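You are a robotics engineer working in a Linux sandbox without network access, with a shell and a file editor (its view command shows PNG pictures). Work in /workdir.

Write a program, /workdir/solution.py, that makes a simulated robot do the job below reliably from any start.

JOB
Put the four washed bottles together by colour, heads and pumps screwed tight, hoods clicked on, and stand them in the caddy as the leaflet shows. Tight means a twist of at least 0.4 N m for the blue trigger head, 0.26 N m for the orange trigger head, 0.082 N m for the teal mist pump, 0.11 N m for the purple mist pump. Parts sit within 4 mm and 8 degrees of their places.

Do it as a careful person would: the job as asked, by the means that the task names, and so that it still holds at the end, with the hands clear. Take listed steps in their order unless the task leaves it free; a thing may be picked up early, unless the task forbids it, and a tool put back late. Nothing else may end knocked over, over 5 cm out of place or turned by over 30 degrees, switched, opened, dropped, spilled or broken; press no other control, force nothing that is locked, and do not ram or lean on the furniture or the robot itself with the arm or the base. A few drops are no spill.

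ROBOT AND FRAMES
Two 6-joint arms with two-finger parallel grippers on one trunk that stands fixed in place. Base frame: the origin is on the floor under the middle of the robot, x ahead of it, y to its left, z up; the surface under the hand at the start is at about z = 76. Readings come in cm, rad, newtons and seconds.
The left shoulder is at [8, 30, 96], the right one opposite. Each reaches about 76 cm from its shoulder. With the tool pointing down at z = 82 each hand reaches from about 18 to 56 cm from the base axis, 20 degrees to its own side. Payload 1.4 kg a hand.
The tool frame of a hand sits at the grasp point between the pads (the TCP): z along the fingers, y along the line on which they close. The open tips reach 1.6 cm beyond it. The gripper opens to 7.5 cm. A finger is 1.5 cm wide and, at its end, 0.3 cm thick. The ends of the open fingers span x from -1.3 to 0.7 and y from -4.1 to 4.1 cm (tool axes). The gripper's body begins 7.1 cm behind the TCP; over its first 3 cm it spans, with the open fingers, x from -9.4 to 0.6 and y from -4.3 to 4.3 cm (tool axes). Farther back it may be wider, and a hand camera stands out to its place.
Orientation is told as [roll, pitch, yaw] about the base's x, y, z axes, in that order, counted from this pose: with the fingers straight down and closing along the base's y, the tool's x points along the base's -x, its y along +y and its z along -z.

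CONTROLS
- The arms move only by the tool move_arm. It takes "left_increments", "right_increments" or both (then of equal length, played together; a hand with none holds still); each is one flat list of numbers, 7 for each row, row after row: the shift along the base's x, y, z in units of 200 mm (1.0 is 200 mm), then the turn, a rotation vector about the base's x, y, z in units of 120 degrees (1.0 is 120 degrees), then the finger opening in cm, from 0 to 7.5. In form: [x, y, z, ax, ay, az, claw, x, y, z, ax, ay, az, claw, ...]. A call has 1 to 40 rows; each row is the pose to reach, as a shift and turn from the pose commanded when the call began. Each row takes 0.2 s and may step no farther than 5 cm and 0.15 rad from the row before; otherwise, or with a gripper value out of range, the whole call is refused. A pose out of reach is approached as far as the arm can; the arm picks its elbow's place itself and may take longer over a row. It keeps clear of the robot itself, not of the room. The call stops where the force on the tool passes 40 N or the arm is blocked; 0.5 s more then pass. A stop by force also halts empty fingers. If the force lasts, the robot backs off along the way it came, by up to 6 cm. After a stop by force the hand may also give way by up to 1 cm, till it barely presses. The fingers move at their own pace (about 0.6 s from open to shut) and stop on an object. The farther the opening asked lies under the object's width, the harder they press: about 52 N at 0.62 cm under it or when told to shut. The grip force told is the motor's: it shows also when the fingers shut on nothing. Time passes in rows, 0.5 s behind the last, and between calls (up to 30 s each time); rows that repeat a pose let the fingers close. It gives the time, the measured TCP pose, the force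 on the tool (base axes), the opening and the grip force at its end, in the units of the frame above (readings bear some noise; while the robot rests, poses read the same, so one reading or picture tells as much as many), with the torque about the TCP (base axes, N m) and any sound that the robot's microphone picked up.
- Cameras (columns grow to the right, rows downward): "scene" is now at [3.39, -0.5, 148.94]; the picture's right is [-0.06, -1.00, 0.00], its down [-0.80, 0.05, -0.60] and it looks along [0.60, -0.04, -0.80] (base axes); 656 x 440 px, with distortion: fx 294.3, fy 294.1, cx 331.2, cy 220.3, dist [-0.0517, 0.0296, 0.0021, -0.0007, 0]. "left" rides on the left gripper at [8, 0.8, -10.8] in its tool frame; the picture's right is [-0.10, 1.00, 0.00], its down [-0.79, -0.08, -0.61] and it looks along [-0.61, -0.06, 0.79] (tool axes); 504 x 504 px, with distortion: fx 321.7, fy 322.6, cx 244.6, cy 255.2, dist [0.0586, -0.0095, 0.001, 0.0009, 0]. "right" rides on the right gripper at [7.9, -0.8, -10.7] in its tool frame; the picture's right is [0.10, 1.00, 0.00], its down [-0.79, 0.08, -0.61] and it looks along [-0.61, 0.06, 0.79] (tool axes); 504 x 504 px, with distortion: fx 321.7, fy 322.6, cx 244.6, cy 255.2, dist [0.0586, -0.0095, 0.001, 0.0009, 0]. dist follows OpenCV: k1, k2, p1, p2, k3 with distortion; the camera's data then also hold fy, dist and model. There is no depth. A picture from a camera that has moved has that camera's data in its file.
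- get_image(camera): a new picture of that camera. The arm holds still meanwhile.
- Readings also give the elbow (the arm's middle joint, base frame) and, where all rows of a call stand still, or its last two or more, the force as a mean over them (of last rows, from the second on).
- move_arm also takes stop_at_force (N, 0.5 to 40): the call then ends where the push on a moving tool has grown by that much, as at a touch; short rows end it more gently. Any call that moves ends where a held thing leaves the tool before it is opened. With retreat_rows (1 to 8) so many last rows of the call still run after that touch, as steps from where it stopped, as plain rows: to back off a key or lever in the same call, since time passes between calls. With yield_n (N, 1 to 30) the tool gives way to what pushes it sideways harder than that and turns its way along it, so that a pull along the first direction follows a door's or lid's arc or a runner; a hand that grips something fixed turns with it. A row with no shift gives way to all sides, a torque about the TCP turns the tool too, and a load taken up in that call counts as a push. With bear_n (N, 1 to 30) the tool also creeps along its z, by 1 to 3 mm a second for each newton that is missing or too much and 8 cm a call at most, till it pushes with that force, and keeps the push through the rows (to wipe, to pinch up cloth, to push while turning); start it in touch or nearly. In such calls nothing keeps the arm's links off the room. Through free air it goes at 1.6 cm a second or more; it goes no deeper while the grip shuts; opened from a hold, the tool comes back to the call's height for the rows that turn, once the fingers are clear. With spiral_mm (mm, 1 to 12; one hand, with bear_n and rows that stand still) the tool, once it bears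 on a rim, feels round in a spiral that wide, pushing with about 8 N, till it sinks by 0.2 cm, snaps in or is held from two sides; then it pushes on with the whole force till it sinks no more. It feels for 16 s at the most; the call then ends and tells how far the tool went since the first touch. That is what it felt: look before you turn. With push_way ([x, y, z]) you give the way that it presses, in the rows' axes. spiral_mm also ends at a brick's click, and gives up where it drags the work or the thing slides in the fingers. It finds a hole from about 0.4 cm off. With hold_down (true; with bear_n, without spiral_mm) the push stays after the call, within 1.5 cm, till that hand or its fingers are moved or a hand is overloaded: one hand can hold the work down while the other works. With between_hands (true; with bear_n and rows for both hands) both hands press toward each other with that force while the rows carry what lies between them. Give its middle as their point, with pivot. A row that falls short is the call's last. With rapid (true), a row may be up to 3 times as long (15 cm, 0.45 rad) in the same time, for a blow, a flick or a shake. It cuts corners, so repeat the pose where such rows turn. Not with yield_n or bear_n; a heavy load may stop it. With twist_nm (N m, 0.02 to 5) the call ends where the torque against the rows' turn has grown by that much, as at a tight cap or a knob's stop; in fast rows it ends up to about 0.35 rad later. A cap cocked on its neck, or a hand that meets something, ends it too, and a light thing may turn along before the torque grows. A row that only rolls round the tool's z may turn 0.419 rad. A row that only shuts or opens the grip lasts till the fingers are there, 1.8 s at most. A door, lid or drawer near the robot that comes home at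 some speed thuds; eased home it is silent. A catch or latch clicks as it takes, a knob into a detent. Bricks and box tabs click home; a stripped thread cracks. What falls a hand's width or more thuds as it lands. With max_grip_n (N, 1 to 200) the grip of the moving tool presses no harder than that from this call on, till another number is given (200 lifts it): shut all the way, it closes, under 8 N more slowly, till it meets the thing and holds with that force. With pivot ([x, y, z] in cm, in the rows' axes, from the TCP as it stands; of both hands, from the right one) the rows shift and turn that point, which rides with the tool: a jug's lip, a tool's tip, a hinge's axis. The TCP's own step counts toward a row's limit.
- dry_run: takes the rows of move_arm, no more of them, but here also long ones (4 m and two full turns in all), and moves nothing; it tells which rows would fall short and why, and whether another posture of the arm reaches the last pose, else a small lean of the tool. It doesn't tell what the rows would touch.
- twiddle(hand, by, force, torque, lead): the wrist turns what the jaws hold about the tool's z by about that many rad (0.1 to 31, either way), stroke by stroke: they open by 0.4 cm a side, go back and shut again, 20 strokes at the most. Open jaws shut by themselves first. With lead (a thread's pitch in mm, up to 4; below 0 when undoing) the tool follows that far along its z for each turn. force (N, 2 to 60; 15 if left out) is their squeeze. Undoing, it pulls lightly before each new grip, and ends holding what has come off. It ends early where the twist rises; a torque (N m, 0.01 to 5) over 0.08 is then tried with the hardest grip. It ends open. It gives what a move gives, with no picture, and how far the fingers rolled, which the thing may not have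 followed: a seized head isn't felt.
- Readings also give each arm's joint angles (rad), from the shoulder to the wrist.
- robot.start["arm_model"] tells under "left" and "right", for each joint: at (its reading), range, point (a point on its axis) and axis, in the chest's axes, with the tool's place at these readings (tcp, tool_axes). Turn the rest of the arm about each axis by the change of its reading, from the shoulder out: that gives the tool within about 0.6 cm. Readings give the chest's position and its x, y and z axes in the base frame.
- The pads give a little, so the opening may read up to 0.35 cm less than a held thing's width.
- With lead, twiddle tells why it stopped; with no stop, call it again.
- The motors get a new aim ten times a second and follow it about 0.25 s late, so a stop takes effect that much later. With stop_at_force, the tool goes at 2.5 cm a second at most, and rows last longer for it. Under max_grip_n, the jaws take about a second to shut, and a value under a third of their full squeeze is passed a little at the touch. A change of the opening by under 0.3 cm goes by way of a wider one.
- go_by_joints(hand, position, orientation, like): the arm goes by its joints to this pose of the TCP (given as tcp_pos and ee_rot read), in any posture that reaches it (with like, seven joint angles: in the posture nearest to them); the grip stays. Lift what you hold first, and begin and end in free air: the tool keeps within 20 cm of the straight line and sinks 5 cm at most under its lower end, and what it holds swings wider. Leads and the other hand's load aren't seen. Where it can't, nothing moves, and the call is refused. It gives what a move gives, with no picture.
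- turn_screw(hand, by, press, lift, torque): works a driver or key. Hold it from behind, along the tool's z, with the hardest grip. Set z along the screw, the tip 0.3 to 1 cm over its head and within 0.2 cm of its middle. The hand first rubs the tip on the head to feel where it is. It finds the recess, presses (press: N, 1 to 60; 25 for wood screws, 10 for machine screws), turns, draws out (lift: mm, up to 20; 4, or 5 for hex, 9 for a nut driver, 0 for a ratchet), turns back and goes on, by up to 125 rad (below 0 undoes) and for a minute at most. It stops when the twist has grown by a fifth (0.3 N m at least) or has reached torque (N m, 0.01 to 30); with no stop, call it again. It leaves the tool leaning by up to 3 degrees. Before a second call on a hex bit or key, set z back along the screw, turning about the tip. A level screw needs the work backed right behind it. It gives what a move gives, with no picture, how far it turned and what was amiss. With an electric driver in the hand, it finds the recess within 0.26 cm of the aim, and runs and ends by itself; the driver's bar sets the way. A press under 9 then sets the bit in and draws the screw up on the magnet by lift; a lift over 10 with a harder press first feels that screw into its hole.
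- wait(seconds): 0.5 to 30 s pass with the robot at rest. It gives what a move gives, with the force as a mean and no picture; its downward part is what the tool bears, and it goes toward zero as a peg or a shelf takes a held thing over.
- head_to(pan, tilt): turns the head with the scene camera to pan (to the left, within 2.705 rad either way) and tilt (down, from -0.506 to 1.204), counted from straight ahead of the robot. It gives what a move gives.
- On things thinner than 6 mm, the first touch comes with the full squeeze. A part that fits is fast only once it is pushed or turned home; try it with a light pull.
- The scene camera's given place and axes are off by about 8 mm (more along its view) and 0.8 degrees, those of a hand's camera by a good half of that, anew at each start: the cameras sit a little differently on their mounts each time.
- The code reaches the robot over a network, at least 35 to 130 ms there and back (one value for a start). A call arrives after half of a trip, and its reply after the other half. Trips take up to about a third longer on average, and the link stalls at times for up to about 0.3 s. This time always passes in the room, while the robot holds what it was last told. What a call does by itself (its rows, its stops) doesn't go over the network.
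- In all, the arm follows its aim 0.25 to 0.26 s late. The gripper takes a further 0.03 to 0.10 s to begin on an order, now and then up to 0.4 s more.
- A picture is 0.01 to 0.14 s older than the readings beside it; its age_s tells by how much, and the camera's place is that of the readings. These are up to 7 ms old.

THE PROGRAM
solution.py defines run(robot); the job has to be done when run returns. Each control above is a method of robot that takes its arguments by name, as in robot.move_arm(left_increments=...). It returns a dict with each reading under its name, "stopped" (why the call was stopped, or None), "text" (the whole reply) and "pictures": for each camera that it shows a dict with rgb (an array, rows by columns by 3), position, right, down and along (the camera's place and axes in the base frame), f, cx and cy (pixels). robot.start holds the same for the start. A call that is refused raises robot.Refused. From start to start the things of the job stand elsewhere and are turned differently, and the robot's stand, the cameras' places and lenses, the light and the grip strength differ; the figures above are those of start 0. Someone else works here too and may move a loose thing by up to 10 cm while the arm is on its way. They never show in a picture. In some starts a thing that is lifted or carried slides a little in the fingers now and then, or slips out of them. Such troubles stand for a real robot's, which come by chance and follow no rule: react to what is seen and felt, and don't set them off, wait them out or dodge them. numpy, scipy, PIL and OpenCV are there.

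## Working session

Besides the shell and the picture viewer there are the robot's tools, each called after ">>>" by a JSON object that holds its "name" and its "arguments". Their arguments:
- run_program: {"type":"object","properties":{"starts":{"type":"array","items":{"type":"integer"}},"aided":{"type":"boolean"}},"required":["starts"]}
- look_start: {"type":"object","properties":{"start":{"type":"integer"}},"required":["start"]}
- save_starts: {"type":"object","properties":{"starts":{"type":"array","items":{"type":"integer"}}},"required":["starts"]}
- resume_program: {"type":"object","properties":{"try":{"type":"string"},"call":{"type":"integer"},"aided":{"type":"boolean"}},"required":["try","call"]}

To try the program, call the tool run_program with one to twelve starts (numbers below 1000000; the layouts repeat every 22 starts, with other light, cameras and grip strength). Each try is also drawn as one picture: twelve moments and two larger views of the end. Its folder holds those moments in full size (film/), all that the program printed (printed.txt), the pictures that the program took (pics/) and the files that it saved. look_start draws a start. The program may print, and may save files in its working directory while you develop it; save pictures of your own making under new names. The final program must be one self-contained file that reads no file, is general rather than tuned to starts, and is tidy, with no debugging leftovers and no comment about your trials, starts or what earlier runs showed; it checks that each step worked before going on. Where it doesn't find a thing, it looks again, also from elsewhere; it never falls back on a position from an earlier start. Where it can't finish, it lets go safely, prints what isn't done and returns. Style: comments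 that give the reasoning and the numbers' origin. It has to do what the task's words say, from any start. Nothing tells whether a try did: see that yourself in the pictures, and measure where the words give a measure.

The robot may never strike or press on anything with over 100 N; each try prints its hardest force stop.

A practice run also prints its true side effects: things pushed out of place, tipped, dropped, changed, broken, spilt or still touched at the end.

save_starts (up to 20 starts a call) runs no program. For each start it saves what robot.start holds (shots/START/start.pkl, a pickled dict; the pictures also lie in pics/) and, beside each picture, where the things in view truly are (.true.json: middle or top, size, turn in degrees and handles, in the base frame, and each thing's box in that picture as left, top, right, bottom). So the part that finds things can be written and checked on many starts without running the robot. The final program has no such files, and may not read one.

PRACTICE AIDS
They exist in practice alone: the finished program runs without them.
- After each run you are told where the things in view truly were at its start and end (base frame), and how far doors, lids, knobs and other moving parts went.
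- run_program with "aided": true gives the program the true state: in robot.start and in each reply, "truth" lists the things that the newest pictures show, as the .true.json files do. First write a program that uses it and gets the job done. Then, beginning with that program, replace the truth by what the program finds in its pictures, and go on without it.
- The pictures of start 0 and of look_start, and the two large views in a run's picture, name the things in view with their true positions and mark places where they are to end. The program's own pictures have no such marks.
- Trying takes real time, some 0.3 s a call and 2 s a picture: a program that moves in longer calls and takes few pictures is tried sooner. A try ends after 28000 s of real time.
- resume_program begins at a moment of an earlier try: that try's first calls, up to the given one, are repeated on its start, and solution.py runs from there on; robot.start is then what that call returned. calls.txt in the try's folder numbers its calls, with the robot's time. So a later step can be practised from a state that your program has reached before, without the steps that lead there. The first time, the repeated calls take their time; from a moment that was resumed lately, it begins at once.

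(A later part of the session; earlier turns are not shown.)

View /workdir/v/a.png

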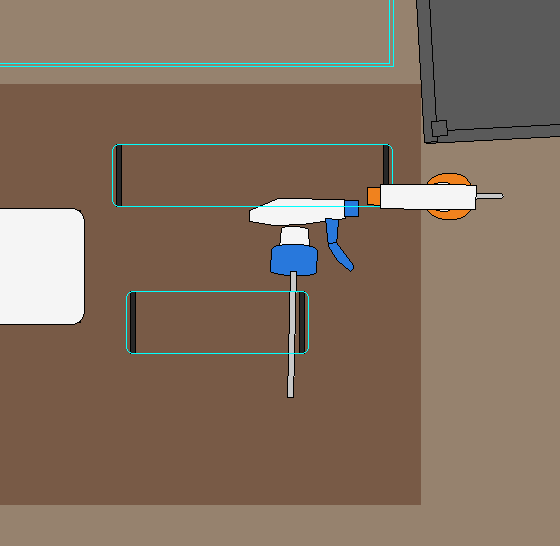

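```bash
cd /workdir; cp -r src src_bak3; cat src/a_geom.py src/b_arm.py src/h_hands.py
```

```text
import copy
import heapq
import itertools
import re
from functools import cached_property, lru_cache, reduce

import cv2
import numpy as np
from scipy import ndimage
from scipy.spatial import ConvexHull
from scipy.spatial.transform import Rotation

cv2.setNumThreads(1)
RNG = np.random.default_rng(0)
DEG = np.pi / 180
UP = np.array([0.0, 0.0, 1.0])
norm = np.linalg.norm


class Failed(Exception):
    """A step did not work; the caller looks again and tries anew."""


# ---------------------------------------------------------------------------------------------
# Poses are 4 x 4 matrices in cm. Most helpers also take stacks of them.
# ---------------------------------------------------------------------------------------------

def unit(v):
    v = np.asarray(v, float)
    return v / np.maximum(norm(v, axis=-1, keepdims=True), 1e-9)


def rot(vector):
    vector = np.asarray(vector, float)
    return Rotation.from_rotvec(vector.reshape(-1, 3)).as_matrix().reshape(vector.shape + (3,))


def rotvec(R):
    return Rotation.from_matrix(R.reshape(-1, 3, 3)).as_rotvec().reshape(R.shape[:-1])


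def pose(p=(0, 0, 0), R=np.eye(3)):
    p, R = np.asarray(p, float), np.asarray(R, float)
    T = np.zeros(np.broadcast_shapes(p.shape[:-1], R.shape[:-2]) + (4, 4))
    T[..., :3, :3], T[..., :3, 3], T[..., 3, 3] = R, p, 1
    return T


def spin(axis, angle):
    """The pose that turns by angle about coordinate axis 0, 1 or 2."""
    angle = np.asarray(angle, float)
    T = np.zeros(angle.shape + (4, 4))
    i, j = (axis + 1) % 3, (axis + 2) % 3
    T[..., axis, axis] = T[..., 3, 3] = 1
    T[..., i, i] = T[..., j, j] = np.cos(angle)
    T[..., j, i], T[..., i, j] = np.sin(angle), -np.sin(angle)
    return T


def inv(T):
    R = np.swapaxes(T[..., :3, :3], -1, -2)
    return pose(-(R @ T[..., :3, 3:])[..., 0], R)


def carry(T, points):
    """Points of a body at pose T, in the frame that T is given in."""
    return points @ np.swapaxes(T[..., :3, :3], -1, -2) + T[..., None, :3, 3]


def at(T, point):
    return (T[..., :3, :3] @ np.asarray(point, float)[..., None])[..., 0] + T[..., :3, 3]


def shifted(T, by):
    return pose(by) @ T


def nudged(T, step, pivot):
    """T after a shift step[:3] and a turn step[3:] about pivot, both in the outer frame's axes."""
    R = rot(step[..., 3:])
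    return pose(pivot + step[..., :3] - (R @ pivot[..., None])[..., 0], R) @ T


def step_between(A, B, pivot):
    """The step with which nudged() takes A to B."""
    D = B @ inv(A)
    return np.concatenate([at(D, pivot) - pivot, rotvec(D[..., :3, :3])], -1)


def blend(A, B, parts):
    """Poses on the straight way from A to B."""
    pivot = A[:3, 3]
    return nudged(A, np.outer(parts, step_between(A, B, pivot)), pivot)


def swing(a, b):
    """The shortest rotation that takes direction a to b."""
    axis = np.cross(a, b)
    return rot(unit(axis) * np.arctan2(norm(axis, axis=-1), np.sum(a * b, -1))[..., None])


def angle(a, b):
    return np.arccos(np.clip(np.sum(unit(a) * unit(b), -1), -1, 1))


def wrap(a):
    return (a + np.pi) % (2 * np.pi) - np.pi


def spread(shift, turn):
    """Covariance of a step from its standard deviations in cm and degrees."""
    return np.diag(np.r_[np.ones(3) * shift, np.ones(3) * turn * DEG] ** 2)


# ---------------------------------------------------------------------------------------------
# Shapes are unions of convex solids. The same model serves for collision tests, for what hides
# what, and for the outlines that are matched with the pictures.
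# ---------------------------------------------------------------------------------------------

def box(xs, ys, zs):
    return np.stack(np.meshgrid(xs, ys, zs, indexing='ij'), -1).reshape(-1, 3).astype(float)


def ring(radius, z, centre=(0, 0), sides=20):
    a = np.arange(sides) * 2 * np.pi / sides
    return np.c_[centre[0] + radius * np.cos(a), centre[1] + radius * np.sin(a), np.full(sides, z)]


def lathe(profile, centre=(0, 0), sides=20):
    return np.vstack([ring(r, z, centre, sides) for r, z in profile])


def slab(outline, half_width):
    """An (x, z) outline drawn out to both sides along y."""
    return np.array([(x, y, z) for x, z in outline for y in (-half_width, half_width)], float)


def plate(xs, ys, zs, corner):
    """A box with rounded upright corners."""
    centres = itertools.product((xs[0] + corner, xs[1] - corner), (ys[0] + corner, ys[1] - corner))
    return np.vstack([ring(corner, z, c, 12) for c in centres for z in zs])


class Solid:
    def __init__(self, points, paint=''):
        hull = ConvexHull(points)
        self.paint, self.corners = paint, points[hull.vertices]
        self.low, self.high = points.min(0), points.max(0)
        self.planes = np.unique(hull.equations.round(4) + 0.0, axis=0)
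        self.triangles, normals = points[hull.simplices], hull.equations[:, :3]
        self.edges = []  # both ends, then the normals of both faces
        for face, others in enumerate(hull.neighbors):
            for k, other in enumerate(others):
                if face < other and normals[face] @ normals[other] < 0.9999:
                    ends = np.delete(self.triangles[face], k, 0)
                    self.edges.append([*ends, normals[face], normals[other]])

    def gap(self, points):
        """Distance to the solid, below zero inside. Off a corner it errs on the near side."""
        outside = norm(np.maximum(np.maximum(self.low - points, points - self.high), 0), axis=1)
        faces = (points @ self.planes[:, :3].T + self.planes[:, 3]).max(1)
        return np.where(faces > 0, np.maximum(faces, outside), faces)

    def entry(self, eye, rays, grow):
        """The multiple of each ray at which it enters the solid, or infinity."""
        found = np.full(len(rays), np.inf)
        middle = (self.low + self.high) / 2 - eye
        radius = norm(self.high - self.low) / 2 + abs(grow)
        near = np.flatnonzero(middle @ middle - (unit(rays) @ middle) ** 2 < radius ** 2)
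        slope = rays[near] @ self.planes[:, :3].T
        slope[slope == 0] = 1e-9
        t = (grow - self.planes[:, :3] @ eye - self.planes[:, 3]) / slope
        enter = np.where(slope < 0, t, -np.inf).max(1)
        leave = np.where(slope > 0, t, np.inf).min(1)
        found[near] = np.where((enter < leave) & (enter > 0), enter, np.inf)
        return found

    def skin(self, spacing):
        """Points about evenly spread over the surface, corners first."""
        dense = [self.corners]
        for a, b, c in self.triangles:
            n = int(2 * max(norm(b - a), norm(c - a), norm(c - b)) / spacing) + 2
            u, v = np.mgrid[0:1:n * 1j, 0:1:n * 1j].reshape(2, -1, 1)
            dense.append((a + u * (b - a) + v * (c - a))[(u + v)[:, 0] < 1.001])
        dense = np.vstack(dense)
        return dense[np.sort(np.unique(np.round(dense / spacing), axis=0, return_index=True)[1])]


class Shape:
    def __init__(self, solids, marks=()):
        """marks are closed lines on an upward face, such as a hole's rim."""
        self.solids = solids
        edges, paints = [], []
        for solid in filter(lambda s: s.paint, solids):
            # Where two solids of one paint butt, nothing shows.
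            a, b, n1, n2 = np.array(solid.edges).transpose(1, 0, 2)
            shown = np.ones(len(a), bool)
            for other in solids:
                if other is not solid and other.paint == solid.paint:
                    for way in (1, -1):
                        shown &= other.gap((a + b) / 2 + 0.03 * way * unit(n1 - n2)) > -0.005
            edges += list(itertools.compress(solid.edges, shown))
            paints += [solid.paint] * shown.sum()
        for line in marks:
            edges += [[a, b, UP, UP] for a, b in zip(line, np.roll(line, 1, 0))]
            paints += ['mark'] * len(line)
        self.edges, self.paints = np.array(edges).reshape(-1, 4, 3), np.array(paints)
        bend = np.sum(self.edges[:, 2] * self.edges[:, 3], 1)
        self.sharp = (bend < np.cos(55 * DEG)) | (self.paints == 'mark')
        self.corners = np.vstack([s.corners for s in solids])
        self.low, self.high = self.corners.min(0), self.corners.max(0)
        bulk = np.vstack([s.corners for s in solids if s.paint != 'tube'])
        self.centre = (bulk.min(0) + bulk.max(0)) / 2 * UP

    def gap(self, T, points, reach=3.0):
        """Distance of each point from the shape at pose T, capped at reach."""
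        found = np.full(len(points), float(reach))
        outer = carry(T, self.corners)
        near = np.flatnonzero(within(points, outer.min(0) - reach, outer.max(0) + reach))
        local = carry(inv(T), points[near])
        for solid in self.solids if len(near) else ():
            inside = within(local, solid.low - reach, solid.high + reach)
            found[near[inside]] = np.minimum(found[near[inside]], solid.gap(local[inside]))
        return found

    def entry(self, T, eye, rays, grow=0.0):
        eye, rays = at(inv(T), eye), rays @ T[:3, :3]
        return np.min([s.entry(eye, rays, grow) for s in self.solids], 0)

    def outline(self, eye, step):
        """Points on the silhouette and the creases that face eye, step rad apart as it sees them,
        with their edge's direction, the way out of the solid and the paint inside the edge."""
        a, b, n1, n2 = self.edges.transpose(1, 0, 2)
        faces1, faces2 = np.sum(n1 * (eye - a), 1) > 0, np.sum(n2 * (eye - a), 1) > 0
        rim = faces1 != faces2
        span = np.where(rim | (self.sharp & faces1), angle(a - eye, b - eye), 0)
        ends = np.cumsum(span)
        stops = np.arange(step / 2, ends[-1], step)
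        i = np.searchsorted(ends, stops)
        part = 1 - (ends[i] - stops) / span[i]
        far_a, far_b = norm(a[i] - eye, axis=1), norm(b[i] - eye, axis=1)
        part = (part * far_a / (part * far_a + (1 - part) * far_b))[:, None]
        return (a[i] + part * (b[i] - a[i]), unit(b[i] - a[i]), n1[i] + n2[i],
                np.where(rim[i], self.paints[i], 'crease'))

    @lru_cache(None)
    def skin(self, spacing):
        return np.vstack([s.skin(spacing) for s in self.solids])


def within(points, low, high):
    inside = (points[:, 2] > low[2]) & (points[:, 2] < high[2])
    for k in (0, 1):
        inside &= (points[:, k] > low[k]) & (points[:, k] < high[k])
    return inside


# ---------------------------------------------------------------------------------------------
# Arm kinematics. Lengths and joint ranges are those of robot.start["arm_model"]; the joint that
# cannot move is left out. A yaw joint carries three parallel pitch joints, then a side bend and
# a roll whose axes meet in the wrist point, so the inverse has a closed form.
# ---------------------------------------------------------------------------------------------

SIDE = {'left': 1, 'right': -1}
OTHER = {'left': 'right', 'right': 'left'}
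JOINT_LOW = np.array([-2.583, -1.536, 0.035, -1.536, 0.035, -2.059])
JOINT_HIGH = np.array([3.019, 2.059, 3.054, 1.536, 3.107, 2.059])
UPPER_ARM, FOREARM, FOREARM_KINK, WRIST_LINK = 26.4, 25.22, 0.2402, 7.39
WRIST = np.array([-4.37, 0, -16.66])  # the wrist point in the tool frame
TOOL_DOWN = np.diag([-1.0, 1, -1, 1])


def chain(hand, q):
    """Shoulder, elbow, last pitch joint and wrist point, and the tool's pose."""
    q, s = np.moveaxis(np.asarray(q, float), -1, 0), SIDE[hand]
    azimuth, pitch = -s * q[0], q[1] + q[2] + q[3]

    def link(length, a):
        return length * np.stack([np.sin(a) * np.cos(azimuth), np.sin(a) * np.sin(azimuth), np.cos(a)], -1)
    links = [link(2, np.pi / 2 + 0 * pitch) + [6, 30 * s, 96], link(UPPER_ARM, q[1]),
             link(FOREARM, q[1] + q[2] - FOREARM_KINK), link(WRIST_LINK, pitch)]
    joints = np.cumsum(np.stack(links, -2), -2)
    T = spin(2, azimuth) @ spin(1, pitch - np.pi) @ spin(0, s * (q[4] - np.pi / 2)) @ spin(2, s * q[5]) @ TOOL_DOWN
    T[..., :3, 3] = joints[..., 3, :] - T[..., :3, :3] @ WRIST
    return joints, T


def forward(hand, q):
    return chain(hand, q)[1]


def inverse(hand, T):
    """Joint angles for a tool pose. Out of reach, the elbow comes out beyond its range."""
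    s = SIDE[hand]
    x, y, h = np.moveaxis(at(T, WRIST) - [6, 30 * s, 96], -1, 0)
    azimuth = np.arctan2(y, x)
    local = spin(2, -azimuth) @ T
    pitch = np.arctan2(local[..., 0, 2], local[..., 2, 2]) % (2 * np.pi)
    bend = np.arcsin(np.clip(local[..., 1, 2], -1, 1))
    rest = spin(0, -bend) @ spin(1, np.pi - pitch) @ local @ TOOL_DOWN
    r, h = np.hypot(x, y) - 2 - WRIST_LINK * np.sin(pitch), h - WRIST_LINK * np.cos(pitch)
    fold = (r * r + h * h - UPPER_ARM ** 2 - FOREARM ** 2) / (2 * UPPER_ARM * FOREARM)
    elbow = np.arccos(np.clip(fold, -1, 1))
    shoulder = np.arctan2(r, h) - np.arctan2(FOREARM * np.sin(elbow), UPPER_ARM + FOREARM * np.cos(elbow))
    elbow = np.where(fold < 1, elbow + FOREARM_KINK, -fold)
    return np.stack([-s * azimuth, shoulder, elbow, pitch - shoulder - elbow, np.pi / 2 + s * bend,
                     s * np.arctan2(rest[..., 1, 0], rest[..., 0, 0])], -1)


def leeway(q):
    """How far, in rad, a posture is from a joint's end, a straight elbow or the wrist's dead point."""
    ends = np.minimum(q - JOINT_LOW, JOINT_HIGH - q).min(-1)
    return np.minimum(ends, np.minimum((q[..., 2] - FOREARM_KINK - 0.1) * 0.6, 1.4 - abs(q[..., 4] - np.pi / 2)))


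# ---------------------------------------------------------------------------------------------
# Taking a thing and setting it down. A picture before each touch and after each grasp puts the
# thing's pose right as that hand sees it, so that what is left of the arm's error cancels.
# ---------------------------------------------------------------------------------------------

def creep(cell, arm, T, force=20):
    """A straight move among things. Joint friction alone reads as up to 15 N."""
    stopped = cell.line(arm, T, stop_at_force=force)
    if stopped:
        raise Failed(f'the {arm.hand} hand met something: {stopped}')


def touch_down(cell, arm, force):
    """Sinks till the hand presses down with that force."""
    cell.move(arm, [[0] * 6] * 4, bear_n=force, push_way=[0, 0, -1])


def approach(cell, arm, thing, where, opening):
    """Brings the hand to BACK short of the pose that where() gives. It looks from farther off
    first, in case someone has moved the thing to where the hand is going."""
    park(cell, cell.other(arm))
    hovers = arm.posture(np.array([shifted(backed(where(), back), rise * UP)
                                   for back, rise in ((10, 4), (12, 1), (7, 5), (9, 0), (4, 4), (BACK, 0))]))
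    gap = [clearance(arm, hovers, jaws, surroundings(cell, arm), arm.load) for jaws in (opening, arm.opening)]
    if np.min(gap, 0).max() < 0.8 and not arm.held:
        cell.jaws(arm, opening)
        gap.pop()
    travel(cell, arm, hovers[np.argmax(np.where(leeway(hovers) > 0.04, np.min(gap, 0).clip(max=0.8), -9))])
    if not arm.held:
        cell.jaws(arm, opening)
    see_resting(cell, arm, thing, look(cell, arm))
    travel(cell, arm, arm.posture(backed(where(), BACK)))
    arm.refuge, view = arm.pose, look(cell, arm)
    see_resting(cell, arm, thing, view)
    if arm.held:
        see_held(cell, arm, view)


def come_in(cell, arm, T):
    """The joints' friction is the same all along a straight way, so the hand settles on the way in."""
    cell.line(arm, backed(T, BACK - 1))
    cell.line(arm, backed(T, 2.4))
    cell.settle(arm, backed(T, 2.4))
    creep(cell, arm, T)
    cell.settle(arm, T, 0.12)


def grasp(cell, thing, pick):
    arm = pick.arm
    cell.note('pick', thing, pick)
    approach(cell, arm, thing, lambda: thing.pose @ pick.tool, pick.opening)
    T = thing.pose @ pick.tool
    if room(arm, T[None], np.array([pick.opening]), np.array([pick.width]), 0, cell.scenery(thing))[0] < 0:
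        raise Failed(f'the {thing} lies otherwise than it seemed')
    arm.pick = pick
    come_in(cell, arm, T)
    # Shutting centres the thing between the pads.
    grip = inv(arm.pose) @ thing.pose
    cell.jaws(arm, 0)
    thing.stationed = False
    if not max(SHUT, pick.width - 0.45) < arm.opening < pick.width + 0.25:
        thing.missing = True
        raise Failed(f'the fingers missed the {thing}')
    arm.held, arm.grip, arm.refuge = thing, pose((grip - inv(pick.tool))[:3, 3] * [1, 0, 1]) @ inv(pick.tool), None
    arm.locate()


def take(cell, thing, pick):
    grasp(cell, thing, pick)
    creep(cell, pick.arm, shifted(pick.arm.pose, pick.lift * UP), 25)
    see_held(cell, pick.arm, look(cell, pick.arm))


def let_go(cell, arm):
    thing, arm.held = arm.held, None
    arm.refuge = backed(arm.pose, BACK)
    cell.jaws(arm, arm.pick.opening)
    arm.pick = None
    cell.line(arm, backed(arm.pose, BACK), partly=True)
    see_resting(cell, arm, thing, look(cell, arm))


def bring(cell, arm, goal, drop, base=None, exactly=False):
    """Takes what is held to drop over the goal, which may be a place on another thing, the base.
    Returns the tool's pose for the goal itself."""
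    goal, thing = inv(base.pose) @ goal if base else goal, arm.held
    foot = thing.shape.low[2] * UP  # the point that goes in first

    def place():
        return (base.pose if base else HOME) @ goal
    park(cell, cell.other(arm))
    travel(cell, arm, arm.posture(shifted(place() @ inv(arm.grip), (drop + 0.8) * UP)))
    arm.refuge = arm.pose
    for _ in range(3):
        if exactly:
            seen = sight(cell, arm, base, place() @ inv(arm.grip))
        else:
            view = look(cell, arm)
            seen = see_held(cell, arm, view) or not base
            if base:
                see_resting(cell, arm, base, view)
        if not seen:
            raise Failed(f'the {thing} does not show in the fingers')
        error = at(place(), foot) - at(thing.pose, foot)
        cell.settle(arm, shifted(place() @ inv(arm.grip), drop * UP), 0.08 if exactly else 0.12, at(arm.grip, foot))
        if norm(error[:2]) < 1 and angle(place()[:3, 2], thing.pose[:3, 2]) < 3 * DEG:
            break
    return place() @ inv(arm.grip)


def put_down(cell, arm, goal):
    T = bring(cell, arm, goal, 3)
    creep(cell, arm, shifted(T, 0.6 * UP))
    cell.settle(arm, shifted(T, 0.5 * UP), 0.15)
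    creep(cell, arm, shifted(T, 0.1 * UP))
    touch_down(cell, arm, 3)
    let_go(cell, arm)


def unload(cell, arm):
    """Lets go of something that is held in an unknown way, low over a clear part of the mat."""
    x, y, around, tilt = RNG.uniform([-11, -30, 0, 0], [9, 32, 2 * np.pi, 0.6], (1500, 4)).T
    T = pose(np.c_[x, y, 0 * x + MAT_TOP + 3.5]) @ spin(2, around) @ spin(1, tilt) @ TOOL_DOWN
    free = gaps(T[:, :3, 3], cell.scenery(), 10, False)
    T = T[np.argmax(free + 30 * np.minimum(reachable(arm, T, np.zeros(len(T)), 14), 0.15))]
    park(cell, cell.other(arm))
    cell.line(arm, shifted(arm.pose, 6 * UP), partly=True, stop_at_force=12)
    travel(cell, arm, arm.posture(shifted(T, 14 * UP)))
    cell.line(arm, T, stop_at_force=8)
    if arm.held:
        arm.held.missing = True
    arm.held, arm.pick, arm.snagged = None, None, False
    cell.jaws(arm, 4)
    cell.line(arm, shifted(T, 14 * UP), stop_at_force=20)


def set_aside(cell, arm, goal=None):
    """Sets down what is held: where it serves the goal, else where it rests well, else anyhow."""
    def choices():
        onward = stopovers(cell, arm.held, goal)
        yield onward
        yield stopovers(cell, arm.held, onward if goal else None)
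        yield stopovers(cell, arm.held)
        T, _ = on_mat(cell, arm.held, 4000, RNG.uniform([40, -180], [140, 180], (500, 2)))
        yield Goal(T, 3, -12 * abs(T[:, 2, 2]), stopover=True)
    place = next((p for p in (find_place(cell, arm, c) for c in choices()) if p is not None), None)
    if place is None:
        return unload(cell, arm)
    put_down(cell, arm, place)


def advance(cell, thing, goal):
    """The Pick that takes a thing right to the goal. If there is none yet, it moves the thing on by
    one stage and returns None."""
    if cell.holder(thing):
        return set_aside(cell, cell.holder(thing), goal)
    inspect(cell, thing)
    pick, direct = find_route(cell, thing, goal)
    if direct:
        return pick
    if not pick:
        return work_free(cell, thing)
    take(cell, thing, pick)
    put_down(cell, pick.arm, pick.goal)


def fetch(cell, thing, goal):
    """Gets a thing into a hand that can set it at the goal. Returns that arm and the pose to use."""
    for _ in range(16):
        arm = cell.holder(thing)
        place = find_place(cell, arm, goal) if arm else None
        if place is not None:
            return arm, place
        pick = advance(cell, thing, goal)
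        if pick:
            take(cell, thing, pick)
    raise Failed(f'no grasp takes the {thing} where it has to go')


def stand(cell, bottle, station):
    put_down(cell, *fetch(cell, bottle, Goal(turned(station), 3)))
    bottle.stationed = True


def restation(cell, bottle):
    """Stands a bottle that cannot be worked on where it is at the best station elsewhere."""
    poses, _, stays = stations(cell, bottle)
    stand(cell, bottle, poses[min(stays, len(poses) - 1)])


def fetch_for(cell, part, bottle, height, drop, **needs):
    """Like fetch, for a part that goes on a bottle at that height. The bottle is first stood at
    the station that serves this best."""
    def over(poses, merits, count):
        return Goal(turned(poses @ pose(height * UP), count), drop, np.repeat(merits, count), **needs)
    for _ in range(20):
        poses, merits, stays = stations(cell, bottle)
        arm = cell.holder(part)
        place = find_place(cell, arm, over(poses[:1], 0, 48)) if arm and stays else None
        if place is not None:
            return arm, place
        if cell.holder(bottle) or (arm and not stays):
            stand(cell, bottle, poses[np.argmax(merits - 0.08 * norm(poses[:, :3, 3] - part.middle, axis=1))])
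            continue
        pick = advance(cell, part, over(poses, merits, 24))
        if pick:
            best = norm(poses[:, :2, 3] - pick.goal[:2, 3], axis=1).argmin()
            take(cell, part, pick) if stays and best == 0 else stand(cell, bottle, poses[best])
    raise Failed(f'no grasp takes the {part} to its bottle')
```

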